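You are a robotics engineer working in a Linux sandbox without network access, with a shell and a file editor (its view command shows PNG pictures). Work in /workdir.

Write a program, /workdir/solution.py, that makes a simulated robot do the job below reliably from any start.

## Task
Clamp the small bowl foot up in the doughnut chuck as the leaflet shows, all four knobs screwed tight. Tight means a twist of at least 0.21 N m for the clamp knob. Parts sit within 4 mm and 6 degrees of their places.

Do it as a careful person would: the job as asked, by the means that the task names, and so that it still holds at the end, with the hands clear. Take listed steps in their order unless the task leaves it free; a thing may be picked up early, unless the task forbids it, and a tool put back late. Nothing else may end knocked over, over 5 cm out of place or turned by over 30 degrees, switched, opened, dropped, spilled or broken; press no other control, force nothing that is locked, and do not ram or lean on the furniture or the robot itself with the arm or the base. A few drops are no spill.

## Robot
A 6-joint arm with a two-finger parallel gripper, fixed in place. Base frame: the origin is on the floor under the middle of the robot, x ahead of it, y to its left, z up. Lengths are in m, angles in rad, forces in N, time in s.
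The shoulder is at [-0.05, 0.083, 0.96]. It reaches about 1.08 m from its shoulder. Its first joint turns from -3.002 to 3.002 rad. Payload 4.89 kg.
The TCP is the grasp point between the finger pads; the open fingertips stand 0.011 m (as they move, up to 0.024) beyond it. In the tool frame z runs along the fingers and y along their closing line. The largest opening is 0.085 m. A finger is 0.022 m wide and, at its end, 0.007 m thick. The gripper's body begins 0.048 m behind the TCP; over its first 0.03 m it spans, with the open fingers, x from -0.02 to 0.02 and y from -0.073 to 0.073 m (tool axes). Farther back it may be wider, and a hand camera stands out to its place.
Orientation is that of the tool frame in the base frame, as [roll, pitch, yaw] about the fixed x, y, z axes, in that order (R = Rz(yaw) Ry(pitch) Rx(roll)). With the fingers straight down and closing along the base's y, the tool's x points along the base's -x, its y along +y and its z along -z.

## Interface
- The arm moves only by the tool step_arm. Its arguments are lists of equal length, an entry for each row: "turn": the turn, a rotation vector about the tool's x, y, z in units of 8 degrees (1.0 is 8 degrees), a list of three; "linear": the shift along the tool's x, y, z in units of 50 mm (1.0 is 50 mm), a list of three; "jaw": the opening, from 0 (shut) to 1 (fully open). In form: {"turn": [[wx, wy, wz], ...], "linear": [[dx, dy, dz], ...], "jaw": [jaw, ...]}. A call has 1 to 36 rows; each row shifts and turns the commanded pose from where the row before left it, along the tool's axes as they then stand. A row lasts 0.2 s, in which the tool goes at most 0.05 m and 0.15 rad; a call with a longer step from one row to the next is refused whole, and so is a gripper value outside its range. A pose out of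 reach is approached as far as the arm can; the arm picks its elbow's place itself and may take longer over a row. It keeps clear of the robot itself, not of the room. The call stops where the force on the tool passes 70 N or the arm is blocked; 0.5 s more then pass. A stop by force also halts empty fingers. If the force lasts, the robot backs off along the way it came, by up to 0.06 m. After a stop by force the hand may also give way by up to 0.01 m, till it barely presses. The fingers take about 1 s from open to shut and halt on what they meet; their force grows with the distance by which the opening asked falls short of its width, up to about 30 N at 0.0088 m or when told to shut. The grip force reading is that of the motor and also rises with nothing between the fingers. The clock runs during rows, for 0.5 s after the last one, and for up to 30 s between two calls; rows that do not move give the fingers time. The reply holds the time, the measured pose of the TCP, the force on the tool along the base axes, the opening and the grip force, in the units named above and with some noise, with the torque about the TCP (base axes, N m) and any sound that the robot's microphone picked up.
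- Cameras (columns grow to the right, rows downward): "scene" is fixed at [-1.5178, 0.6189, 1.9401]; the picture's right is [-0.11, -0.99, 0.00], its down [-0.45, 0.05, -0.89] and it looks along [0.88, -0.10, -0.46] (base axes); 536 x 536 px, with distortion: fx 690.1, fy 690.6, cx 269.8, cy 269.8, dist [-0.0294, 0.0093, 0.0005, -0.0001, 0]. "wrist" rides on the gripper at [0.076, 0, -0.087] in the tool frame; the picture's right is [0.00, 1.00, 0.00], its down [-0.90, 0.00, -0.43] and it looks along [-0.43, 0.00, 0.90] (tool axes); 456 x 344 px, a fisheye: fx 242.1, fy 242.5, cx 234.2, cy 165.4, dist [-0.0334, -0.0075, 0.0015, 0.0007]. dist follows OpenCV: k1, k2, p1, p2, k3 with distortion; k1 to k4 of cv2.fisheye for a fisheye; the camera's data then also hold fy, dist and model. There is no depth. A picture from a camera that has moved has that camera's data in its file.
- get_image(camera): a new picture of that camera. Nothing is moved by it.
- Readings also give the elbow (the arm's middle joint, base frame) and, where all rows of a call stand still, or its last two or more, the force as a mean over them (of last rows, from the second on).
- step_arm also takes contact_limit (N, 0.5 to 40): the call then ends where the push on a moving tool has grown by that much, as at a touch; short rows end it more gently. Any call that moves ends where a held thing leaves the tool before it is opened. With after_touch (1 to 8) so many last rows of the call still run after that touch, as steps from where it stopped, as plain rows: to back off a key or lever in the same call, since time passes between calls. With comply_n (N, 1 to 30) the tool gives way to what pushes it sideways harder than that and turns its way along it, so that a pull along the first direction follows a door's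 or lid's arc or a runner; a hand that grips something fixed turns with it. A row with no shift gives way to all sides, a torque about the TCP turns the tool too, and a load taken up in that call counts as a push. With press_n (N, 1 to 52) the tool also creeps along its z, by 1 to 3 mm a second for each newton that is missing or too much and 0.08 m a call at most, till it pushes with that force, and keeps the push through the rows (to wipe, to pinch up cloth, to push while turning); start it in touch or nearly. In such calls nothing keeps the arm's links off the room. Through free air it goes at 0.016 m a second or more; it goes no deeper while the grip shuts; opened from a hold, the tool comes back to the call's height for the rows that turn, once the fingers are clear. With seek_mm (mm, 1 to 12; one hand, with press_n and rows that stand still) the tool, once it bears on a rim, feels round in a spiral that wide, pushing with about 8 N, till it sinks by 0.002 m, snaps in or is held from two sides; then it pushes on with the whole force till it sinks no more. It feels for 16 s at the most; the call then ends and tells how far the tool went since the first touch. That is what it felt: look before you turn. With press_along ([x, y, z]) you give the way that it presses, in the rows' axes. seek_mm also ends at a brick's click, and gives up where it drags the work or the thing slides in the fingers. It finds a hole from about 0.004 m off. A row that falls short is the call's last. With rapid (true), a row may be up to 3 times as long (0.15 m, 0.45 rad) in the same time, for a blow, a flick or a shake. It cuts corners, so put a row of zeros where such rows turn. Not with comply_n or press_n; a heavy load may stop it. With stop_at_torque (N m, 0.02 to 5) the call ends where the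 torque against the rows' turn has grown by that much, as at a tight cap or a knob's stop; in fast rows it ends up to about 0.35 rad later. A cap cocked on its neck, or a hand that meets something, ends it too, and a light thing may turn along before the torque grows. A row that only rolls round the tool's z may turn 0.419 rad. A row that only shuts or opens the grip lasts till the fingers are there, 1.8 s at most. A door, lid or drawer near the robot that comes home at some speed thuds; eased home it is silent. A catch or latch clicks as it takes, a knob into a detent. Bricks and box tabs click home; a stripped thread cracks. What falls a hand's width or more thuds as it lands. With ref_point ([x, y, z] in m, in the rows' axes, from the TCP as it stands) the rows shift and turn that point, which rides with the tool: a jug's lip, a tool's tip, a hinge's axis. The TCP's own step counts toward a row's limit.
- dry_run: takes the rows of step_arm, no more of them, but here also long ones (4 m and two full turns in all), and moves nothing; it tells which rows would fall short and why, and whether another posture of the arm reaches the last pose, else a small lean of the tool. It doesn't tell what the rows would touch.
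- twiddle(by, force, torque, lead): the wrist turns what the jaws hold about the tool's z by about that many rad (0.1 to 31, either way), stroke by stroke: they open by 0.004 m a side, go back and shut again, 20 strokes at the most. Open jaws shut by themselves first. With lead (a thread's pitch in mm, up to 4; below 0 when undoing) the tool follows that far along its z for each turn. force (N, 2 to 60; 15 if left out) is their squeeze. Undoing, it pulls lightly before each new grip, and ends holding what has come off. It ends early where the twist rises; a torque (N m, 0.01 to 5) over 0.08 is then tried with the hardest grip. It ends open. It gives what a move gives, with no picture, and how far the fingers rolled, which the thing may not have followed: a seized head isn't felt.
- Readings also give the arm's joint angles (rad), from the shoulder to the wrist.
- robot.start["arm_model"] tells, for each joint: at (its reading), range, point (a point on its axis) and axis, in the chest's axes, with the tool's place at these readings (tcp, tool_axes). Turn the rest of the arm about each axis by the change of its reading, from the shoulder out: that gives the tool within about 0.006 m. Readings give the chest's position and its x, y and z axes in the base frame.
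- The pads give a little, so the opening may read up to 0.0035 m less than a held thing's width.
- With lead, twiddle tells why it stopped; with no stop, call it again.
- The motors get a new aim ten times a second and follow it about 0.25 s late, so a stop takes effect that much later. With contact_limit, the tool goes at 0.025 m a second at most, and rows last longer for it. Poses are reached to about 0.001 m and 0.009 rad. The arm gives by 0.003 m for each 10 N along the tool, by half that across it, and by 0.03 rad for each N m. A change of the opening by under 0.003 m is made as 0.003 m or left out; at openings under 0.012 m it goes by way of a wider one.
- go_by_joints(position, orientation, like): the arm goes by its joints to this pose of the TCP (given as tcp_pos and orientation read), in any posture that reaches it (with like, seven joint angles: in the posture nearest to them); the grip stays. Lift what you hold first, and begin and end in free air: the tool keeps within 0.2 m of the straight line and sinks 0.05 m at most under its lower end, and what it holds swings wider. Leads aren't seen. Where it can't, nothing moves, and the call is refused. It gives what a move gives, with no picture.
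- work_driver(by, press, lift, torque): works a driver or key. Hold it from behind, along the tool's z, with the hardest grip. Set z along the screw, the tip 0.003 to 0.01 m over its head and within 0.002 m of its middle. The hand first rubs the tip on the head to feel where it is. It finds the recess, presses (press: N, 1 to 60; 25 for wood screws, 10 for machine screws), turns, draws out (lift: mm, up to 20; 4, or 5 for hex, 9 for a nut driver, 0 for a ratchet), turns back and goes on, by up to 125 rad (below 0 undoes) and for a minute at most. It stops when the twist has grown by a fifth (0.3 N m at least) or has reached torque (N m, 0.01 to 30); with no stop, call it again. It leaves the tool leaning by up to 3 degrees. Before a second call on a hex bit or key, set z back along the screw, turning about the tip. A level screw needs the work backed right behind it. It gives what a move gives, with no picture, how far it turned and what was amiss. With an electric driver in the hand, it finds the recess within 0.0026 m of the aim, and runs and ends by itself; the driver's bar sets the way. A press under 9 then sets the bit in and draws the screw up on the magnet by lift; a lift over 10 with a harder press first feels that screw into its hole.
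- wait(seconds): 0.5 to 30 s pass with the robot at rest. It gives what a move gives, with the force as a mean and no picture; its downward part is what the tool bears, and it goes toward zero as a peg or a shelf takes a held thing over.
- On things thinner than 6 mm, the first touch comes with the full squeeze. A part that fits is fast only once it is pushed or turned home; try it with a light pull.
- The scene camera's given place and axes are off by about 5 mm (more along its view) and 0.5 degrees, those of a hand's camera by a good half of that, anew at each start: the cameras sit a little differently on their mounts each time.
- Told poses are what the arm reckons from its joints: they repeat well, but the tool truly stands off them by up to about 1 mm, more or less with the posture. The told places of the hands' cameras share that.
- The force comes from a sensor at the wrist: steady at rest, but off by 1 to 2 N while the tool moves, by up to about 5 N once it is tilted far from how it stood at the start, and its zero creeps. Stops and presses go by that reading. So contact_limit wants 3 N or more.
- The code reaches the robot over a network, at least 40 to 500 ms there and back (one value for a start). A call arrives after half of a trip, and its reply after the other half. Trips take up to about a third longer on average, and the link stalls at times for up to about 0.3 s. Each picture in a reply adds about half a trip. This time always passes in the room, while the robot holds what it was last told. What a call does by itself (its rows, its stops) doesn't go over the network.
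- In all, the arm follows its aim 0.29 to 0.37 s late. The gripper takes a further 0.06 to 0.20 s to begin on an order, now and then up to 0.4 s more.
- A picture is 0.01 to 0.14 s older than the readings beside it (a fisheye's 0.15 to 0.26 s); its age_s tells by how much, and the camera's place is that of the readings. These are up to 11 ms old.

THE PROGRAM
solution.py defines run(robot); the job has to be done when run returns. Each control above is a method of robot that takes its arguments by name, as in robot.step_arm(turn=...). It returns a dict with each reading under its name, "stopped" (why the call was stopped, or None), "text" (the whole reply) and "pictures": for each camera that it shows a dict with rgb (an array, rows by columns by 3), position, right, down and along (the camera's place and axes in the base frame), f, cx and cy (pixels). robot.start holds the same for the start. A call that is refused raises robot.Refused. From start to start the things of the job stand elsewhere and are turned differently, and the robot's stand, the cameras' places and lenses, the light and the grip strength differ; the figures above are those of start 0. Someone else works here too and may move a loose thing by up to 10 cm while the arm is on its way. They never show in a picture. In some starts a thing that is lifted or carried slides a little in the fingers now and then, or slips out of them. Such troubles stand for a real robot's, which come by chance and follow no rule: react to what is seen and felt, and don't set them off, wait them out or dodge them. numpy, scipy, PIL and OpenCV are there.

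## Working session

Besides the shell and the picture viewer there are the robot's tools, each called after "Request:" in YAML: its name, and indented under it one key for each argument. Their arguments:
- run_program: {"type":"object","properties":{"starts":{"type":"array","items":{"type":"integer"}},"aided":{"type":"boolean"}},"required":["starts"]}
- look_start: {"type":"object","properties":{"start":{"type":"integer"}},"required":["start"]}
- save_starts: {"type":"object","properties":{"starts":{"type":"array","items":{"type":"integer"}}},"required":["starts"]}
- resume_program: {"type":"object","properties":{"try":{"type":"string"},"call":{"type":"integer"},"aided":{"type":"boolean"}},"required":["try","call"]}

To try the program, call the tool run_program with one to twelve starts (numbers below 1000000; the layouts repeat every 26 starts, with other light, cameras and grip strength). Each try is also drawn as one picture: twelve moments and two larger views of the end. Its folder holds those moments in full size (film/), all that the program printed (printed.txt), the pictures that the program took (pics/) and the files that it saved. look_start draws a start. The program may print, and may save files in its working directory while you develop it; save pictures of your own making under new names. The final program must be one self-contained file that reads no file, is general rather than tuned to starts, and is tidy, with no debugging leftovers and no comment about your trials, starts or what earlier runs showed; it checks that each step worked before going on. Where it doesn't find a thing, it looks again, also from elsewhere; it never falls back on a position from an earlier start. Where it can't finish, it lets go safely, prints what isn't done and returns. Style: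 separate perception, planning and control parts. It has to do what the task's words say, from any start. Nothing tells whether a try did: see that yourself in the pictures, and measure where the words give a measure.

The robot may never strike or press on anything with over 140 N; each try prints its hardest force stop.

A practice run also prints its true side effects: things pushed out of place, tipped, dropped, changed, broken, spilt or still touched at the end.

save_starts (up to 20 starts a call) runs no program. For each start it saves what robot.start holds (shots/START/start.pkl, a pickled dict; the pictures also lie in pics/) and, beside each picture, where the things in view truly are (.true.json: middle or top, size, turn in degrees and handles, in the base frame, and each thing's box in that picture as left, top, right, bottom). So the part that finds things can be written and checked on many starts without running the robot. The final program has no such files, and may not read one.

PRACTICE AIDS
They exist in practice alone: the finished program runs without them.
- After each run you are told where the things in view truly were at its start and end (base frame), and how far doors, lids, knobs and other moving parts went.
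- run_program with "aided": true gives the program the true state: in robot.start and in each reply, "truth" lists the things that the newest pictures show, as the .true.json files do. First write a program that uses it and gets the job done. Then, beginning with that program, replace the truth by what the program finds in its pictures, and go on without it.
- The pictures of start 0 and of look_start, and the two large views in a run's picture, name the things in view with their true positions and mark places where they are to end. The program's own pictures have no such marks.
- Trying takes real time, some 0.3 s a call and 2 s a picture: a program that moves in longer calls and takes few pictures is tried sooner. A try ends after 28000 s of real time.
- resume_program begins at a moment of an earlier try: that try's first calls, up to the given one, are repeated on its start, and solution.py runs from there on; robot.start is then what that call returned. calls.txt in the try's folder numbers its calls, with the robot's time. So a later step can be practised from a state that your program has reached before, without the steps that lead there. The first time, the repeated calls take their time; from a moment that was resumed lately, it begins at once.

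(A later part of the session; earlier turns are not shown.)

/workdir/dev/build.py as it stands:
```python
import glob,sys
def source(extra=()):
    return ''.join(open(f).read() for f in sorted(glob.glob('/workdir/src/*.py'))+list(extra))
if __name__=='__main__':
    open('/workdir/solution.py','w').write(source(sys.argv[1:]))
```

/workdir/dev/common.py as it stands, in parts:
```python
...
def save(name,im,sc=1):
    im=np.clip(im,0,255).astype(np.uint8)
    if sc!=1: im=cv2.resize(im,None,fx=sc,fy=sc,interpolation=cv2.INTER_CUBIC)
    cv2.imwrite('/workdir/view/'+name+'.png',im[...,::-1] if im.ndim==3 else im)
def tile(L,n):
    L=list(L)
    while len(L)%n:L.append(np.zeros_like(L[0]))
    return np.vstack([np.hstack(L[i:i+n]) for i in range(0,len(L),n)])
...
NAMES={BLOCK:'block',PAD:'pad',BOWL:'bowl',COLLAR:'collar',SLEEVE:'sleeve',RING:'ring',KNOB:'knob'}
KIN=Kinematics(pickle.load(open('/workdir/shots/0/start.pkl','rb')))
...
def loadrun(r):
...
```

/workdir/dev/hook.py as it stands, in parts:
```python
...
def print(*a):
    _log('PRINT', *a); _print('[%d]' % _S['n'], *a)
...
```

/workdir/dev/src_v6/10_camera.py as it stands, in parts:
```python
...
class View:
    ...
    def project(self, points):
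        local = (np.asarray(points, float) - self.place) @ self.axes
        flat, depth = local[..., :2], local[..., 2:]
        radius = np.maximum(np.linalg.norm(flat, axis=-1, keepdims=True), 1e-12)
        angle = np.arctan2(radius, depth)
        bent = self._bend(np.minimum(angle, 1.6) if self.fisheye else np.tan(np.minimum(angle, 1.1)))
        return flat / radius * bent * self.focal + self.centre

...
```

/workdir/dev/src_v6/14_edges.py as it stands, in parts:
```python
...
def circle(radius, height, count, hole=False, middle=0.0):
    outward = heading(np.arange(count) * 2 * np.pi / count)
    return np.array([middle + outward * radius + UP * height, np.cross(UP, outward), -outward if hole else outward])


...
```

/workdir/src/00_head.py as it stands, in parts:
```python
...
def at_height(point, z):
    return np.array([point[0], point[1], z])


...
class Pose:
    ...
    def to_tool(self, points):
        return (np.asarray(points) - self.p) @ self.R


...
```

Request:
run_program:
  starts: [5216,5220,7800,7801,7805,7810,7811,7814,7815,7817,7819,7823]

```text
start 5216: the program ran to its end; ended at 1526 s after 323 calls; force stops 0; side effects: none; picture: runs/040_start5216/film.png
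truly, at the start (base frame, m): centring block middle [0.931, 0.362, 0.76], turned -71.0 degrees; rim pad middle [0.294, 0.826, 0.744], turned 66.0 degrees; small tenoned bowl middle [0.606, 0.257, 0.77], turned -50.0 degrees; cork collar middle [0.16, 0.708, 0.744], turned -164.0 degrees; clamp ring middle [0.397, 0.625, 0.746], turned -30.0 degrees; stop sleeve middle [0.686, 0.177, 0.771], turned -39.0 degrees; stop sleeve middle [0.723, 0.111, 0.771], turned -94.0 degrees; stop sleeve middle [0.796, 0.386, 0.771], turned -81.0 degrees; stop sleeve middle [0.735, 0.185, 0.771], turned 170.0 degrees; clamp knob middle [0.485, 0.495, 0.749], turned 150.0 degrees; clamp knob middle [0.461, 0.367, 0.749], turned -79.0 degrees; clamp knob middle [0.269, 0.519, 0.749], turned 126.0 degrees; shaft guide middle [0.091, 0.822, 0.744], turned -45.0 degrees; mill spring middle [0.027, 0.843, 0.748], turned -45.0 degrees; brass spacer middle [0.098, 0.899, 0.744], turned -45.0 degrees; ring burr middle [-0.005, 0.896, 0.749], turned -45.0 degrees
truly, at the end (base frame, m): rim pad middle [0.586, 0.447, 0.8], turned 67.0 degrees; small tenoned bowl middle [0.586, 0.447, 0.834], turned -50.0 degrees; cork collar middle [0.585, 0.448, 0.854], turned -165.0 degrees; clamp ring middle [0.585, 0.446, 0.864], turned -45.0 degrees; stop sleeve middle [0.586, 0.368, 0.827], turned -9.0 degrees; stop sleeve middle [0.586, 0.526, 0.827], turned -51.0 degrees; stop sleeve middle [0.507, 0.447, 0.827], turned 155.0 degrees; clamp knob middle [0.664, 0.447, 0.88], turned -79.0 degrees; clamp knob middle [0.506, 0.447, 0.88], turned -162.0 degrees; clamp knob middle [0.585, 0.368, 0.88], turned 164.0 degrees; clamp knob middle [0.585, 0.526, 0.88], turned 66.0 degrees; doughnut chuck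 leaflet middle [0.704, 0.618, 0.887], turned -45.0 degrees
[173] Trying again: the hand touched something on its way.
[323] Done: the bowl is clamped and all four knobs are tight.
calls 323 pics 66 cpu 53

start 5220: the program ran to its end; ended at 1412 s after 304 calls; force stops 0; side effects: none; picture: runs/040_start5220/film.png
truly, at the start (base frame, m): centring block middle [0.318, -0.796, 0.76], turned -152.0 degrees; rim pad middle [0.769, -0.396, 0.744], turned 163.0 degrees; small tenoned bowl middle [0.221, -0.692, 0.77], turned 147.0 degrees; cork collar middle [0.68, -0.242, 0.744], turned -137.0 degrees; clamp ring middle [0.56, -0.522, 0.746], turned -135.0 degrees; stop sleeve middle [0.081, -0.903, 0.771], turned 174.0 degrees; stop sleeve middle [0.095, -0.845, 0.771], turned -85.0 degrees; stop sleeve middle [0.159, -0.786, 0.771], turned 129.0 degrees; stop sleeve middle [0.223, -0.878, 0.771], turned 171.0 degrees; clamp knob middle [0.281, -0.582, 0.749], turned 16.0 degrees; clamp knob middle [0.393, -0.496, 0.749], turned -16.0 degrees; clamp knob middle [0.399, -0.396, 0.749], turned -155.0 degrees; clamp knob middle [0.602, -0.362, 0.749], turned 156.0 degrees
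truly, at the end (base frame, m): rim pad middle [0.376, -0.657, 0.8], turned 162.0 degrees; small tenoned bowl middle [0.377, -0.657, 0.834], turned 147.0 degrees; cork collar middle [0.377, -0.658, 0.854], turned -136.0 degrees; clamp ring middle [0.377, -0.656, 0.864], turned -135.0 degrees; stop sleeve middle [0.297, -0.656, 0.827], turned -26.0 degrees; stop sleeve middle [0.455, -0.657, 0.827], turned 159.0 degrees; stop sleeve middle [0.377, -0.577, 0.827], turned 141.0 degrees; clamp knob middle [0.376, -0.735, 0.88], turned -31.0 degrees; clamp knob middle [0.455, -0.656, 0.88], turned -59.0 degrees; clamp knob middle [0.376, -0.577, 0.88], turned 165.0 degrees; clamp knob middle [0.297, -0.656, 0.88], turned 73.0 degrees; doughnut chuck leaflet middle [0.555, -0.764, 0.887], turned -135.0 degrees
[304] Done: the bowl is clamped and all four knobs are tight.
calls 304 pics 59 cpu 39

start 7800: the program ran to its end; ended at 1467 s after 331 calls; force stops 0; side effects: none; picture: runs/040_start7800/film.png
truly, at the start (base frame, m): centring block middle [0.856, 0.337, 0.76], turned -49.0 degrees; rim pad middle [0.454, 0.782, 0.744], turned 20.0 degrees; small tenoned bowl middle [0.728, 0.265, 0.77], turned -58.0 degrees; cork collar middle [0.357, 0.61, 0.744], turned -126.0 degrees; clamp ring middle [0.569, 0.571, 0.746], turned 41.0 degrees; stop sleeve middle [0.919, 0.242, 0.771], turned -139.0 degrees; stop sleeve middle [0.757, 0.149, 0.771], turned -5.0 degrees; stop sleeve middle [1.031, 0.311, 0.771], turned -166.0 degrees; stop sleeve middle [0.839, 0.163, 0.771], turned -42.0 degrees; clamp knob middle [0.603, 0.301, 0.749], turned -152.0 degrees; clamp knob middle [0.578, 0.387, 0.749], turned 165.0 degrees; clamp knob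 middle [0.461, 0.482, 0.749], turned 101.0 degrees; clamp knob middle [0.397, 0.513, 0.749], turned -158.0 degrees; shaft guide middle [0.197, 0.786, 0.744], turned -45.0 degrees
truly, at the end (base frame, m): rim pad middle [0.693, 0.411, 0.8], turned 16.0 degrees; small tenoned bowl middle [0.692, 0.412, 0.834], turned -73.0 degrees; cork collar middle [0.691, 0.413, 0.854], turned -126.0 degrees; clamp ring middle [0.692, 0.412, 0.864], turned 45.0 degrees; stop sleeve middle [0.692, 0.333, 0.827], turned -79.0 degrees; stop sleeve middle [0.612, 0.411, 0.827], turned -30.0 degrees; stop sleeve middle [0.692, 0.491, 0.827], turned 119.0 degrees; clamp knob middle [0.692, 0.333, 0.88], turned 129.0 degrees; clamp knob middle [0.613, 0.412, 0.88], turned 106.0 degrees; clamp knob middle [0.771, 0.412, 0.88], turned 76.0 degrees; clamp knob middle [0.692, 0.491, 0.88], turned 120.0 degrees; doughnut chuck leaflet middle [0.799, 0.59, 0.887], turned -45.0 degrees
[65] Trying again: the part left the fingers.
[331] Done: the bowl is clamped and all four knobs are tight.
calls 331 pics 67 cpu 56

start 7801: the program ran to its end; ended at 579 s after 179 calls; force stops 0; side effects: none; picture: runs/040_start7801/film.png
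truly, at the start (base frame, m): centring block middle [0.818, 0.347, 0.76], turned -128.0 degrees; rim pad middle [0.422, 0.898, 0.744], turned -160.0 degrees; small tenoned bowl middle [0.7, 0.285, 0.77], turned -45.0 degrees; cork collar middle [0.314, 0.729, 0.744], turned -176.0 degrees; clamp ring middle [0.522, 0.631, 0.746], turned -45.0 degrees; stop sleeve middle [0.889, 0.303, 0.771], turned -138.0 degrees; stop sleeve middle [0.709, 0.157, 0.771], turned 24.0 degrees; stop sleeve middle [0.851, 0.234, 0.771], turned -8.0 degrees; stop sleeve middle [0.886, 0.19, 0.771], turned -111.0 degrees; clamp knob middle [0.472, 0.427, 0.749], turned 152.0 degrees; clamp knob middle [0.573, 0.333, 0.749], turned -151.0 degrees; clamp knob middle [0.338, 0.542, 0.749], turned 37.0 degrees; clamp knob middle [0.248, 0.846, 0.749], turned 13.0 degrees; doughnut chuck leaflet middle [0.764, 0.625, 0.887], turned -45.0 degrees
truly, at the end (base frame, m): centring block middle [0.818, 0.347, 0.76], turned -128.0 degrees; rim pad middle [0.422, 0.898, 0.744], turned -160.0 degrees; small tenoned bowl middle [0.7, 0.285, 0.77], turned -45.0 degrees; cork collar middle [0.314, 0.729, 0.744], turned -176.0 degrees; clamp ring middle [0.522, 0.631, 0.746], turned -45.0 degrees; stop sleeve middle [0.889, 0.303, 0.771], turned -138.0 degrees; stop sleeve middle [0.709, 0.157, 0.771], turned 24.0 degrees; stop sleeve middle [0.851, 0.234, 0.771], turned -8.0 degrees; stop sleeve middle [0.886, 0.19, 0.771], turned -111.0 degrees; clamp knob middle [0.472, 0.427, 0.749], turned 152.0 degrees; clamp knob middle [0.622, 0.379, 0.749], turned -150.0 degrees; clamp knob middle [0.338, 0.542, 0.749], turned 37.0 degrees; clamp knob middle [0.248, 0.846, 0.749], turned 13.0 degrees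; doughnut chuck leaflet middle [0.764, 0.625, 0.887], turned -45.0 degrees
[26] Trying again: the fingers shut to 0 mm instead of 32 mm.
[38] Trying again: the hand touched something on its way.
[52] Trying again: the hand touched something on its way.
[66] Trying again: the hand touched something on its way.
[80] Trying again: the hand touched something on its way.
[94] Trying again: the hand touched something on its way.
[108] Trying again: the hand touched something on its way.
[123] Trying again: the hand touched something on its way.
[137] Trying again: the hand touched something on its way.
[150] Trying again: the hand touched something on its way.
[163] Trying again: the hand touched something on its way.
[177] Stopped: the hand touched something on its way. Not done: centring block, rim pad, bowl, cork collar, stop sleeve, clamp ring, clamp knob.
calls 179 pics 53 cpu 143

start 7805: the program ran to its end; ended at 1483 s after 341 calls; force stops 0; side effects: none; picture: runs/040_start7805/film.png
truly, at the start (base frame, m): centring block middle [0.881, 0.229, 0.76], turned 118.0 degrees; rim pad middle [0.44, 0.748, 0.744], turned -158.0 degrees; small tenoned bowl middle [0.713, 0.163, 0.77], turned -152.0 degrees; cork collar middle [0.286, 0.634, 0.744], turned -152.0 degrees; clamp ring middle [0.533, 0.534, 0.746], turned -44.0 degrees; stop sleeve middle [0.8, 0.066, 0.771], turned -168.0 degrees; stop sleeve middle [0.844, 0.315, 0.771], turned -35.0 degrees; stop sleeve middle [1.056, 0.304, 0.771], turned -158.0 degrees; stop sleeve middle [0.829, 0.019, 0.771], turned -86.0 degrees; clamp knob middle [0.354, 0.545, 0.749], turned 151.0 degrees; clamp knob middle [0.547, 0.354, 0.749], turned 47.0 degrees; clamp knob middle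 [0.429, 0.395, 0.749], turned 167.0 degrees; clamp knob middle [0.395, 0.486, 0.749], turned -27.0 degrees; mill spring middle [0.133, 0.737, 0.748], turned -45.0 degrees; shaft guide middle [0.197, 0.716, 0.744], turned -45.0 degrees; ring burr middle [0.101, 0.79, 0.749], turned -45.0 degrees
truly, at the end (base frame, m): rim pad middle [0.691, 0.341, 0.8], turned -159.0 degrees; small tenoned bowl middle [0.692, 0.341, 0.834], turned -147.0 degrees; cork collar middle [0.691, 0.342, 0.854], turned -155.0 degrees; clamp ring middle [0.691, 0.341, 0.864], turned -45.0 degrees; stop sleeve middle [0.692, 0.261, 0.827], turned -169.0 degrees; stop sleeve middle [0.691, 0.42, 0.827], turned -5.0 degrees; stop sleeve middle [0.612, 0.341, 0.827], turned -172.0 degrees; clamp knob middle [0.613, 0.341, 0.88], turned 88.0 degrees; clamp knob middle [0.692, 0.42, 0.88], turned 14.0 degrees; clamp knob middle [0.771, 0.341, 0.88], turned 90.0 degrees; clamp knob middle [0.692, 0.262, 0.88], turned -106.0 degrees; doughnut chuck leaflet middle [0.801, 0.522, 0.887], turned -46.0 degrees
[93] Trying again: the fingers shut to 0 mm instead of 23 mm.
[160] Trying again: the part left the fingers.
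[341] Done: the bowl is clamped and all four knobs are tight.
calls 341 pics 70 cpu 55

start 7810: the program ran to its end; ended at 1564 s after 340 calls; force stops 0; side effects: none; picture: runs/040_start7810/film.png
truly, at the start (base frame, m): centring block middle [0.566, -0.676, 0.76], turned -132.0 degrees; rim pad middle [1.069, -0.253, 0.744], turned 145.0 degrees; small tenoned bowl middle [0.415, -0.617, 0.77], turned -113.0 degrees; cork collar middle [0.975, -0.106, 0.744], turned -161.0 degrees; clamp ring middle [0.838, -0.335, 0.746], turned -37.0 degrees; stop sleeve middle [0.52, -0.557, 0.771], turned 38.0 degrees; stop sleeve middle [0.64, -0.621, 0.771], turned -93.0 degrees; stop sleeve middle [0.523, -0.763, 0.771], turned -68.0 degrees; stop sleeve middle [0.448, -0.743, 0.771], turned -36.0 degrees; clamp knob middle [0.497, -0.468, 0.749], turned 122.0 degrees; clamp knob middle [0.728, -0.226, 0.749], turned -13.0 degrees; clamp knob middle [0.674, -0.372, 0.749], turned -132.0 degrees; clamp knob middle [0.886, -0.174, 0.749], turned -162.0 degrees
truly, at the end (base frame, m): rim pad middle [0.658, -0.515, 0.8], turned 39.0 degrees; small tenoned bowl middle [0.659, -0.516, 0.834], turned -73.0 degrees; cork collar middle [0.658, -0.516, 0.854], turned -161.0 degrees; clamp ring middle [0.658, -0.514, 0.864], turned 45.0 degrees; stop sleeve middle [0.579, -0.515, 0.827], turned 53.0 degrees; stop sleeve middle [0.659, -0.435, 0.827], turned -23.0 degrees; stop sleeve middle [0.738, -0.515, 0.827], turned -81.0 degrees; clamp knob middle [0.738, -0.515, 0.88], turned 48.0 degrees; clamp knob middle [0.659, -0.436, 0.88], turned -94.0 degrees; clamp knob middle [0.58, -0.515, 0.88], turned -143.0 degrees; clamp knob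 middle [0.659, -0.594, 0.88], turned 172.0 degrees; doughnut chuck leaflet middle [0.838, -0.623, 0.887], turned -134.0 degrees
[187] Trying again: the part left the fingers.
[340] Done: the bowl is clamped and all four knobs are tight.
calls 340 pics 67 cpu 74

start 7811: the program ran to its end; ended at 1521 s after 327 calls; force stops 0; side effects: none; picture: runs/040_start7811/film.png
truly, at the start (base frame, m): centring block middle [0.184, -0.75, 0.76], turned -137.0 degrees; rim pad middle [0.723, -0.255, 0.744], turned 9.0 degrees; small tenoned bowl middle [0.073, -0.576, 0.77], turned 4.0 degrees; cork collar middle [0.62, -0.11, 0.744], turned 155.0 degrees; clamp ring middle [0.44, -0.383, 0.746], turned -125.0 degrees; stop sleeve middle [0.156, -0.648, 0.771], turned 124.0 degrees; stop sleeve middle [0.151, -0.839, 0.771], turned 70.0 degrees; stop sleeve middle [0.111, -0.707, 0.771], turned -73.0 degrees; stop sleeve middle [-0.017, -0.652, 0.771], turned -46.0 degrees; clamp knob middle [0.195, -0.514, 0.749], turned 42.0 degrees; clamp knob middle [0.26, -0.344, 0.749], turned -100.0 degrees; clamp knob middle [0.649, -0.427, 0.749], turned -125.0 degrees; clamp knob middle [0.433, -0.173, 0.749], turned -103.0 degrees; doughnut chuck leaflet middle [0.484, -0.623, 0.887], turned -135.0 degrees
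truly, at the end (base frame, m): rim pad middle [0.305, -0.515, 0.8], turned 7.0 degrees; small tenoned bowl middle [0.305, -0.515, 0.834], turned 4.0 degrees; cork collar middle [0.304, -0.515, 0.854], turned 158.0 degrees; clamp ring middle [0.305, -0.514, 0.864], turned -135.0 degrees; stop sleeve middle [0.226, -0.515, 0.827], turned 123.0 degrees; stop sleeve middle [0.305, -0.437, 0.827], turned -103.0 degrees; stop sleeve middle [0.385, -0.515, 0.827], turned -76.0 degrees; clamp knob middle [0.226, -0.515, 0.88], turned -94.0 degrees; clamp knob middle [0.384, -0.515, 0.88], turned -170.0 degrees; clamp knob middle [0.305, -0.594, 0.88], turned 78.0 degrees; clamp knob middle [0.305, -0.436, 0.88], turned -143.0 degrees; doughnut chuck leaflet middle [0.485, -0.624, 0.887], turned -136.0 degrees
[25] Trying again: the fingers shut to 0 mm instead of 32 mm.
[327] Done: the bowl is clamped and all four knobs are tight.
calls 327 pics 64 cpu 48

start 7814: the program ran to its end; ended at 1474 s after 309 calls; force stops 0; side effects: none; picture: runs/040_start7814/film.png
truly, at the start (base frame, m): centring block middle [0.685, 0.333, 0.76], turned 70.0 degrees; rim pad middle [0.337, 0.803, 0.744], turned 34.0 degrees; small tenoned bowl middle [0.632, 0.184, 0.77], turned -45.0 degrees; cork collar middle [0.223, 0.675, 0.744], turned 96.0 degrees; clamp ring middle [0.379, 0.548, 0.746], turned -41.0 degrees; stop sleeve middle [0.871, 0.235, 0.771], turned 173.0 degrees; stop sleeve middle [0.787, 0.303, 0.771], turned -10.0 degrees; stop sleeve middle [0.528, 0.256, 0.771], turned 34.0 degrees; stop sleeve middle [0.773, 0.23, 0.771], turned -31.0 degrees; clamp knob middle [0.337, 0.375, 0.749], turned -111.0 degrees; clamp knob middle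 [0.45, 0.299, 0.749], turned -40.0 degrees; clamp knob middle [0.203, 0.515, 0.749], turned -107.0 degrees; clamp knob middle [0.164, 0.79, 0.749], turned 105.0 degrees; shaft guide middle [0.055, 0.786, 0.744], turned -45.0 degrees; mill spring middle [-0.008, 0.808, 0.748], turned -45.0 degrees; brass spacer middle [0.062, 0.864, 0.744], turned -45.0 degrees
truly, at the end (base frame, m): rim pad middle [0.55, 0.412, 0.8], turned 27.0 degrees; small tenoned bowl middle [0.551, 0.412, 0.834], turned -45.0 degrees; cork collar middle [0.551, 0.412, 0.854], turned 96.0 degrees; clamp ring middle [0.55, 0.411, 0.864], turned -45.0 degrees; stop sleeve middle [0.55, 0.332, 0.827], turned -114.0 degrees; stop sleeve middle [0.551, 0.491, 0.827], turned 49.0 degrees; stop sleeve middle [0.471, 0.412, 0.827], turned -32.0 degrees; clamp knob middle [0.55, 0.491, 0.88], turned 166.0 degrees; clamp knob middle [0.55, 0.333, 0.88], turned -168.0 degrees; clamp knob middle [0.471, 0.412, 0.88], turned -166.0 degrees; clamp knob middle [0.629, 0.412, 0.88], turned 79.0 degrees; doughnut chuck leaflet middle [0.668, 0.586, 0.887], turned -45.0 degrees
[39] Trying again: the part left the fingers.
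[309] Done: the bowl is clamped and all four knobs are tight.
calls 309 pics 63 cpu 53

start 7815: the program ran to its end; ended at 1554 s after 337 calls; force stops 0; side effects: none; picture: runs/040_start7815/film.png
truly, at the start (base frame, m): centring block middle [0.985, 0.443, 0.76], turned -106.0 degrees; rim pad middle [0.374, 0.89, 0.744], turned -63.0 degrees; small tenoned bowl middle [0.607, 0.368, 0.77], turned 95.0 degrees; cork collar middle [0.234, 0.782, 0.744], turned 130.0 degrees; clamp ring middle [0.553, 0.669, 0.746], turned 134.0 degrees; stop sleeve middle [0.921, 0.286, 0.771], turned -57.0 degrees; stop sleeve middle [0.756, 0.388, 0.771], turned 129.0 degrees; stop sleeve middle [0.761, 0.183, 0.771], turned 93.0 degrees; stop sleeve middle [0.846, 0.242, 0.771], turned -118.0 degrees; clamp knob middle [0.466, 0.524, 0.749], turned -167.0 degrees; clamp knob middle [0.501, 0.471, 0.749], turned -23.0 degrees; clamp knob middle [0.437, 0.756, 0.749], turned 8.0 degrees; clamp knob middle [0.358, 0.677, 0.749], turned 96.0 degrees
truly, at the end (base frame, m): rim pad middle [0.657, 0.518, 0.8], turned -30.0 degrees; small tenoned bowl middle [0.656, 0.518, 0.834], turned 101.0 degrees; cork collar middle [0.655, 0.519, 0.854], turned 130.0 degrees; clamp ring middle [0.656, 0.517, 0.864], turned 135.0 degrees; stop sleeve middle [0.657, 0.596, 0.827], turned -102.0 degrees; stop sleeve middle [0.657, 0.439, 0.827], turned 159.0 degrees; stop sleeve middle [0.577, 0.517, 0.827], turned 111.0 degrees; clamp knob middle [0.735, 0.518, 0.88], turned 164.0 degrees; clamp knob middle [0.656, 0.439, 0.88], turned -106.0 degrees; clamp knob middle [0.577, 0.518, 0.88], turned -17.0 degrees; clamp knob middle [0.656, 0.597,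 0.88], turned 55.0 degrees; doughnut chuck leaflet middle [0.764, 0.696, 0.887], turned -45.0 degrees
[73] Trying again: the part left the fingers.
[92] Trying again: the part left the fingers.
[337] Done: the bowl is clamped and all four knobs are tight.
calls 337 pics 71 cpu 60

start 7817: the program ran to its end; ended at 1516 s after 320 calls; force stops 0; side effects: none; picture: runs/040_start7817/film.png
truly, at the start (base frame, m): centring block middle [0.991, 0.425, 0.76], turned -178.0 degrees; rim pad middle [0.484, 0.875, 0.744], turned 148.0 degrees; small tenoned bowl middle [0.805, 0.332, 0.77], turned 159.0 degrees; cork collar middle [0.31, 0.829, 0.744], turned -23.0 degrees; clamp ring middle [0.547, 0.66, 0.746], turned -46.0 degrees; stop sleeve middle [0.977, 0.303, 0.771], turned -141.0 degrees; stop sleeve middle [0.613, 0.38, 0.771], turned -44.0 degrees; stop sleeve middle [0.885, 0.159, 0.771], turned 52.0 degrees; stop sleeve middle [0.891, 0.247, 0.771], turned -49.0 degrees; clamp knob middle [0.428, 0.74, 0.749], turned -80.0 degrees; clamp knob middle [0.347, 0.582, 0.749], turned 59.0 degrees; clamp knob middle [0.356, 0.743, 0.749], turned -138.0 degrees; clamp knob middle [0.424, 0.576, 0.749], turned -175.0 degrees
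truly, at the end (base frame, m): rim pad middle [0.692, 0.482, 0.8], turned -164.0 degrees; small tenoned bowl middle [0.692, 0.483, 0.834], turned 159.0 degrees; cork collar middle [0.691, 0.484, 0.854], turned -23.0 degrees; clamp ring middle [0.691, 0.483, 0.864], turned -45.0 degrees; stop sleeve middle [0.691, 0.404, 0.827], turned -81.0 degrees; stop sleeve middle [0.692, 0.561, 0.827], turned 22.0 degrees; stop sleeve middle [0.613, 0.483, 0.827], turned -4.0 degrees; clamp knob middle [0.692, 0.403, 0.88], turned -126.0 degrees; clamp knob middle [0.613, 0.482, 0.88], turned -25.0 degrees; clamp knob middle [0.692, 0.561, 0.88], turned 165.0 degrees; clamp knob middle [0.771, 0.482, 0.88], turned 101.0 degrees; doughnut chuck leaflet middle [0.799, 0.661, 0.887], turned -45.0 degrees
[320] Done: the bowl is clamped and all four knobs are tight.
calls 320 pics 61 cpu 41

start 7819: the program ran to its end; ended at 1411 s after 302 calls; force stops 0; side effects: none; picture: runs/040_start7819/film.png
truly, at the start (base frame, m): centring block middle [0.792, 0.198, 0.76], turned -156.0 degrees; rim pad middle [0.392, 0.878, 0.744], turned 108.0 degrees; small tenoned bowl middle [0.662, 0.277, 0.77], turned 130.0 degrees; cork collar middle [0.321, 0.693, 0.744], turned -65.0 degrees; clamp ring middle [0.553, 0.578, 0.746], turned -57.0 degrees; stop sleeve middle [0.95, 0.357, 0.771], turned 76.0 degrees; stop sleeve middle [0.788, 0.074, 0.771], turned 0.0 degrees; stop sleeve middle [0.805, 0.438, 0.771], turned 112.0 degrees; clamp knob middle [0.514, 0.392, 0.749], turned 173.0 degrees; clamp knob middle [0.412, 0.505, 0.749], turned -54.0 degrees; clamp knob middle [0.569, 0.364, 0.749], turned -158.0 degrees; clamp knob middle [0.407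, 0.636, 0.749], turned 127.0 degrees
truly, at the end (base frame, m): rim pad middle [0.655, 0.446, 0.8], turned 139.0 degrees; small tenoned bowl middle [0.657, 0.448, 0.834], turned 130.0 degrees; cork collar middle [0.656, 0.448, 0.854], turned -65.0 degrees; clamp ring middle [0.656, 0.448, 0.864], turned -45.0 degrees; stop sleeve middle [0.577, 0.447, 0.827], turned 1.0 degrees; stop sleeve middle [0.656, 0.526, 0.827], turned 121.0 degrees; stop sleeve middle [0.656, 0.368, 0.827], turned 142.0 degrees; clamp knob middle [0.577, 0.447, 0.88], turned 118.0 degrees; clamp knob middle [0.656, 0.368, 0.88], turned -80.0 degrees; clamp knob middle [0.656, 0.526, 0.88], turned -149.0 degrees; clamp knob middle [0.735, 0.447, 0.88], turned 101.0 degrees; doughnut chuck leaflet middle [0.764, 0.625, 0.887], turned -45.0 degrees
[302] Done: the bowl is clamped and all four knobs are tight.
calls 302 pics 62 cpu 49

start 7823: the program ran to its end; ended at 1417 s after 295 calls; force stops 0; side effects: none; picture: runs/040_start7823/film.png
truly, at the start (base frame, m): centring block middle [0.802, 0.313, 0.76], turned -152.0 degrees; rim pad middle [0.434, 0.789, 0.744], turned 47.0 degrees; small tenoned bowl middle [0.662, 0.196, 0.77], turned 58.0 degrees; cork collar middle [0.215, 0.652, 0.744], turned -141.0 degrees; clamp ring middle [0.477, 0.549, 0.746], turned -43.0 degrees; stop sleeve middle [0.884, 0.122, 0.771], turned -165.0 degrees; stop sleeve middle [0.739, 0.129, 0.771], turned 26.0 degrees; stop sleeve middle [0.769, 0.024, 0.771], turned 43.0 degrees; stop sleeve middle [0.814, 0.186, 0.771], turned -162.0 degrees; clamp knob middle [0.427, 0.381, 0.749], turned -27.0 degrees; clamp knob middle [0.292, 0.606, 0.749], turned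 59.0 degrees; clamp knob middle [0.556, 0.279, 0.749], turned 85.0 degrees; clamp knob middle [0.326, 0.673, 0.749], turned 95.0 degrees
truly, at the end (base frame, m): rim pad middle [0.657, 0.377, 0.8], turned 47.0 degrees; small tenoned bowl middle [0.657, 0.377, 0.834], turned 58.0 degrees; cork collar middle [0.656, 0.377, 0.854], turned -157.0 degrees; clamp ring middle [0.656, 0.377, 0.864], turned -45.0 degrees; stop sleeve middle [0.657, 0.455, 0.827], turned 55.0 degrees; stop sleeve middle [0.578, 0.377, 0.827], turned 73.0 degrees; stop sleeve middle [0.657, 0.298, 0.827], turned -132.0 degrees; clamp knob middle [0.656, 0.455, 0.88], turned -106.0 degrees; clamp knob middle [0.577, 0.376, 0.88], turned -26.0 degrees; clamp knob middle [0.656, 0.297, 0.88], turned 40.0 degrees; clamp knob middle [0.735, 0.376, 0.88], turned 53.0 degrees; doughnut chuck leaflet middle [0.736, 0.586, 0.887], turned -45.0 degrees
[295] Done: the bowl is clamped and all four knobs are tight.
calls 295 pics 60 cpu 41
```

```bash
cd /workdir && cat dev/lg.sh; dev/lg.sh 040_start7801 20 95 | cut -c1-220
```

```text
#!/bin/bash
# lg.sh RUN from to  : log lines by call number
awk -v a=$2 -v b=$3 '$1>=a && $1<=b' runs/$1*/log.txt | cut -c1-${4:-150}
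 20   50.6    step 3  [0.5734 0.3335 0.8386] gap 0.0439 F [-0.1 -0.2  0.5]    
 21   50.6 LOOK 9 take
 21   50.6 ADJ [ 0.3 -0.7  0. ] 
 22   52.6    step 3  [0.5734 0.3335 0.8386] gap 0.0439 F [-0.2 -0.1  0.3]    
 23   56.8    step 18 {'contact_limit': 6} [0.5741 0.3336 0.7684] gap 0.0439 F [ 0.1 -0.3  0.9]    
 24   58.7    step 3  [0.5732 0.3338 0.7686] gap 0.0000 F [ 0.3 -0.4  0.3]    
 25   60.6    step 3  [0.5732 0.3338 0.7686] gap 0.0436 F [ 0.1 -0.5  0.4]    
 26   62.8    step 8  [0.5742 0.3332 0.8382] gap 0.0436 F [ 0.1 -0.2 -0.4]    
 26   62.8 PRINT Trying again: the fingers shut to 0 mm instead of 32 mm.
 27   70.4    step 34  [0.5849 0.3393 0.9479] gap 0.0436 F [0.6 0.4 0.1]    
 28   72.2    step 3  [0.5849 0.3393 0.9479] gap 0.0851 F [0.2 0.7 0.5]    
 29   72.2 LOOK 10 search
 30   81.3    step 36  [0.6098 0.2585 0.9478] gap 0.0851 F [0.4 1.  0.7]    
 31   83.3    step 7  [0.611  0.2572 0.9171] gap 0.0851 F [0.6 0.2 1. ]    
 32   83.3 LOOK 11 search
 32   83.3 TAKE clamp knob [-0.072 -0.022  0.009] tilt 0 lean 54 yaw 15 seats False cost 0.0396
 33   95.0    step 19  [0.5855 0.3172 0.8082] gap 0.0851 F [0.6 1.3 2.5]    
 34   97.1    step 3  [0.5855 0.3172 0.8082] gap 0.0439 F [0.7 1.4 2.5]    
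 35   97.1 LOOK 12 take
 35   97.1 ADJ [0. 0. 0.] 
 36   98.9    step 3  [0.5855 0.3172 0.8082] gap 0.0439 F [0.7 1.3 2.4]    
 37  101.9    step 18 {'contact_limit': 6} [0.6006 0.3435 0.7857] gap 0.0439 F [-0.2 -0.4  2.2] in row 12: the force on the tool changed by as much as
 38  103.8    step 6  [0.5852 0.317  0.8081] gap 0.0439 F [0.9 2.  1.6]    
 38  103.8 PRINT Trying again: the hand touched something on its way.
 39  108.9    step 22  [0.5679 0.3441 1.0389] gap 0.0439 F [0.3 0.1 0.6]    
 40  110.8    step 3  [0.5685 0.3449 1.0386] gap 0.0851 F [0.1 0.1 0.5]    
 41  110.8 LOOK 13 search
 42  116.2    step 18  [0.6145 0.3151 0.8529] gap 0.0851 F [0.8 0.4 0.5]    
 43  116.2 LOOK 14 search
 44  120.0    step 15  [0.5983 0.3491 0.8621] gap 0.0851 F [ 0.1 -0.1  0.5]    
 45  120.0 LOOK 15 search
 45  120.0 LEAD clamp knob [-0.085 -0.028  0.01 ] 3
 45  120.0 TRACES hits 38 share 0.83 tilt 0.0 yaw 27.4  [-0.073 -0.023  0.009] fill 0.31
 45  120.0 TAKE clamp knob [-0.073 -0.023  0.009] tilt 0 lean 54 yaw -168 seats False cost 0.0506
 46  139.6    step 36  [0.5823 0.3265 0.9024] gap 0.0851 F [1.5 1.5 1.1]    
 47  143.6    step 17  [0.582  0.3188 0.8078] gap 0.0851 F [0.9 1.3 2.6]    
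 48  145.5    step 3  [0.5819 0.3188 0.808 ] gap 0.0436 F [0.7 1.3 2.3]    
 49  145.5 LOOK 16 take
 49  145.5 ADJ [0. 0. 0.] 
 50  147.4    step 3  [0.5819 0.3188 0.808 ] gap 0.0436 F [0.4 1.3 2.2]    
 51  150.3    step 18 {'contact_limit': 6} [0.5974 0.3439 0.7866] gap 0.0436 F [0.3 1.  2.3] in row 12: the force on the tool changed by as much as wa
 52  152.2    step 6  [0.582  0.319  0.8081] gap 0.0436 F [0.9 1.9 1.6]    
 52  152.2 PRINT Trying again: the hand touched something on its way.
 53  160.1    step 36  [0.5732 0.3346 1.0387] gap 0.0436 F [ 0.  -0.5  0.1]    
 54  165.2    step 22  [0.5681 0.3444 1.0384] gap 0.0436 F [0.3 0.4 0.4]    
 55  167.0    step 3  [0.5681 0.3444 1.0383] gap 0.0848 F [0.  0.5 0.6]    
 56  167.0 LOOK 17 search
 57  172.5    step 18  [0.6127 0.3152 0.8522] gap 0.0848 F [0.4 0.1 0.9]    
 58  172.5 LOOK 18 search
 59  176.4    step 15  [0.5964 0.3485 0.8625] gap 0.0848 F [ 0.5 -0.6  0. ]    
 60  176.4 LOOK 19 search
 60  176.4 LEAD clamp knob [-0.086 -0.026  0.01 ] 3
 60  176.4 TRACES hits 46 share 0.52 tilt 90.0 yaw 162.2  [-0.073 -0.024  0.015] fill 0.17
 60  176.4 TAKE clamp knob [-0.073 -0.024  0.015] tilt 90 lean 45 yaw 27 seats False cost 0.0510
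 61  196.8    step 18  [0.6008 0.3136 0.8187] gap 0.0848 F [1.3 1.5 1.9]    
 62  198.6    step 3  [0.6008 0.3137 0.8187] gap 0.0439 F [1.1 1.5 2.2]    
 63  198.6 LOOK 20 take
 63  198.6 ADJ [0. 0. 0.] 
 64  200.4    step 3  [0.6008 0.3136 0.8187] gap 0.0439 F [1.3 1.6 2. ]    
 65  203.4    step 18 {'contact_limit': 6} [0.6097 0.3377 0.7926] gap 0.0439 F [ 0.  -0.2  3.2] in row 12: the force on the tool changed by as much as
 66  205.2    step 6  [0.6014 0.3135 0.8185] gap 0.0439 F [1.  1.6 1.5]    
 66  205.2 PRINT Trying again: the hand touched something on its way.
 67  210.2    step 21  [0.5684 0.3446 1.0388] gap 0.0439 F [0.3 0.7 0.4]    
 68  212.0    step 3  [0.5684 0.3446 1.0388] gap 0.0851 F [0.4 0.8 0.6]    
 69  212.0 LOOK 21 search
 70  217.4    step 18  [0.6135 0.3155 0.8528] gap 0.0851 F [0.9 0.5 0.8]    
 71  217.4 LOOK 22 search
 72  221.2    step 15  [0.5974 0.3494 0.862 ] gap 0.0851 F [-0.2 -0.1  0.3]    
 73  221.2 LOOK 23 search
 73  221.2 LEAD clamp knob [-0.085 -0.027  0.01 ] 3
 73  221.2 TRACES hits 41 share 0.85 tilt 0.0 yaw 7.2  [-0.072 -0.023  0.009] fill 0.33
 73  221.2 TAKE clamp knob [-0.072 -0.023  0.009] tilt 0 lean 54 yaw -173 seats False cost 0.0727
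 74  238.7    step 36  [0.5798 0.3261 0.9024] gap 0.0851 F [1.2 1.8 1.2]    
 75  242.7    step 17  [0.5771 0.3221 0.8075] gap 0.0851 F [0.8 1.3 3. ]    
 76  244.6    step 3  [0.5771 0.3221 0.8076] gap 0.0436 F [0.7 1.2 2.9]    
 77  244.6 LOOK 24 take
 77  244.6 ADJ [0. 0. 0.] 
 78  246.4    step 3  [0.5771 0.3221 0.8075] gap 0.0436 F [0.7 1.3 3.1]    
 79  249.1    step 18 {'contact_limit': 6} [0.5938 0.3442 0.7878] gap 0.0436 F [0.3 0.8 2.6] in row 11: the force on the tool changed by as much as wa
 80  250.8    step 5  [0.5773 0.3222 0.8082] gap 0.0436 F [0.4 1.9 1.9]    
 80  250.8 PRINT Trying again: the hand touched something on its way.
 81  258.7    step 36  [0.5717 0.3356 1.0384] gap 0.0432 F [ 0.8 -0.1  0.3]    
 82  264.0    step 23  [0.5678 0.3444 1.0383] gap 0.0436 F [1.  0.6 1.4]    
 83  265.8    step 3  [0.5678 0.3444 1.0382] gap 0.0851 F [0.8 0.5 1.3]    
 84  265.8 LOOK 25 search
 85  270.9    step 18  [0.6129 0.3149 0.8532] gap 0.0851 F [0.9 0.6 0.8]    
 86  270.9 LOOK 26 search
 87  274.8    step 15  [0.5969 0.3497 0.862 ] gap 0.0851 F [0.3 0.  0.8]    
 88  274.8 LOOK 27 search
 88  274.8 LEAD clamp knob [-0.086 -0.026  0.01 ] 3
 88  274.8 TRACES hits 40 share 0.83 tilt 0.0 yaw 13.1  [-0.072 -0.023  0.009] fill 0.33
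 88  274.8 TAKE clamp knob [-0.072 -0.023  0.009] tilt 0 lean 54 yaw 13 seats False cost 0.0795
 89  288.2    step 17  [0.5839 0.3172 0.8081] gap 0.0851 F [0.8 1.9 2.7]    
 90  290.1    step 3  [0.5839 0.3172 0.8081] gap 0.0436 F [0.7 1.9 2.7]    
 91  290.1 LOOK 28 take
 91  290.1 ADJ [0. 0. 0.] 
 92  291.9    step 3  [0.5839 0.3172 0.8081] gap 0.0436 F [0.7 2.  2.6]    
 93  294.8    step 18 {'contact_limit': 6} [0.5993 0.3428 0.7858] gap 0.0436 F [0.1 0.5 2.7] in row 12: the force on the tool changed by as much as wa
 94  296.6    step 6  [0.5839 0.3173 0.808 ] gap 0.0436 F [1.  2.5 2. ]    
 94  296.6 PRINT Trying again: the hand touched something on its way.
 95  301.5    step 21  [0.5686 0.344  1.0389] gap 0.0436 F [0.3 0.5 0.9]    
```

View /workdir/runs/040_start7801/film.png

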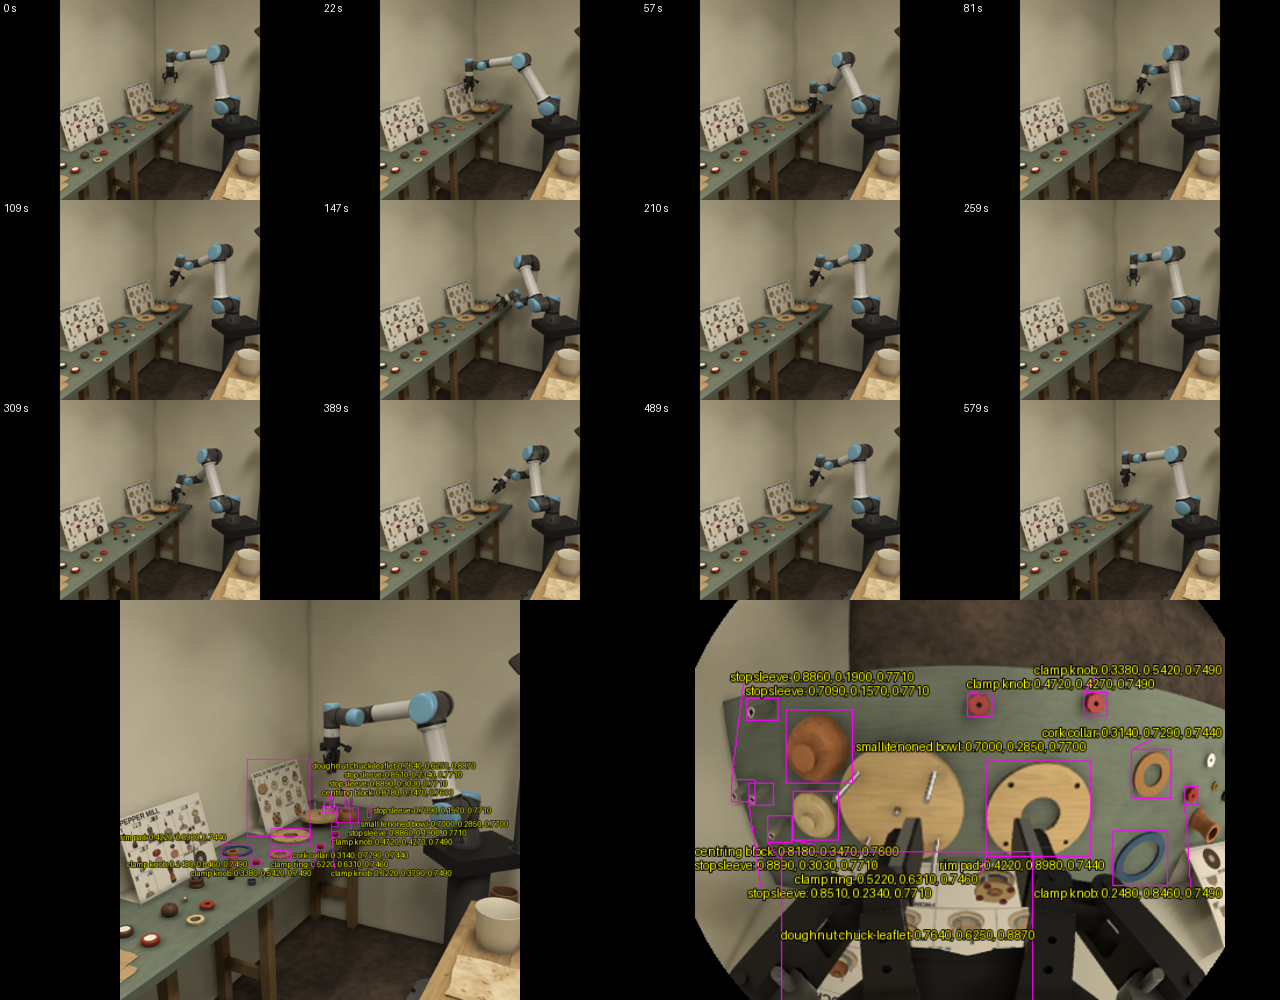

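```bash
cd /workdir && export OMP_NUM_THREADS=1 OPENBLAS_NUM_THREADS=1 && cat > dev/f1.py <<'E'
exec(open('/workdir/dev/common.py').read())
d=loadrun('040_start7801'); S=d['sc'](12); B=S.bench
ims=[]
for i in (11,12,14,15):
    v=d['view'](i); im=np.ascontiguousarray(np.clip(cv2.resize(v.rgb,None,fx=1.6,fy=1.6,interpolation=cv2.INTER_CUBIC)*1.5,0,255).astype(np.uint8))
    for r,z in ((0.045,0.74),(0.096,0.778),(0.03,0.74)):
        for q in v.project(circle(r,z,60)[0]+at_height(S.chuck.p,0)): cv2.circle(im,tuple(int(x*1.6) for x in q),1,(0,255,255),-1)
    ims.append(im)
save('f1',tile(ims,2))
print(KIN.hand_link,KIN.wrist_link)
for t in S.loose: print(NAMES[t.kind],np.round(B.frame.to_tool(t.middle),3))
E
python3 dev/f1.py
```

```text
0.24207006999999997 0.09996738
block [ 0.041 -0.185  0.02 ]
pad [0.155 0.484 0.004]
bowl [-0.085 -0.145  0.03 ]
collar [-0.041  0.442  0.004]
sleeve [ 0.061 -0.267  0.031]
sleeve [-0.02  -0.344  0.031]
sleeve [-0.014 -0.288  0.031]
ring [0.036 0.224 0.006]
knob [-0.144  0.118  0.009]
knob [-0.156  0.295  0.009]
knob [-0.004  0.571  0.009]
sleeve [-0.169 -0.241  0.031]
knob [-0.072 -0.022  0.009]
```

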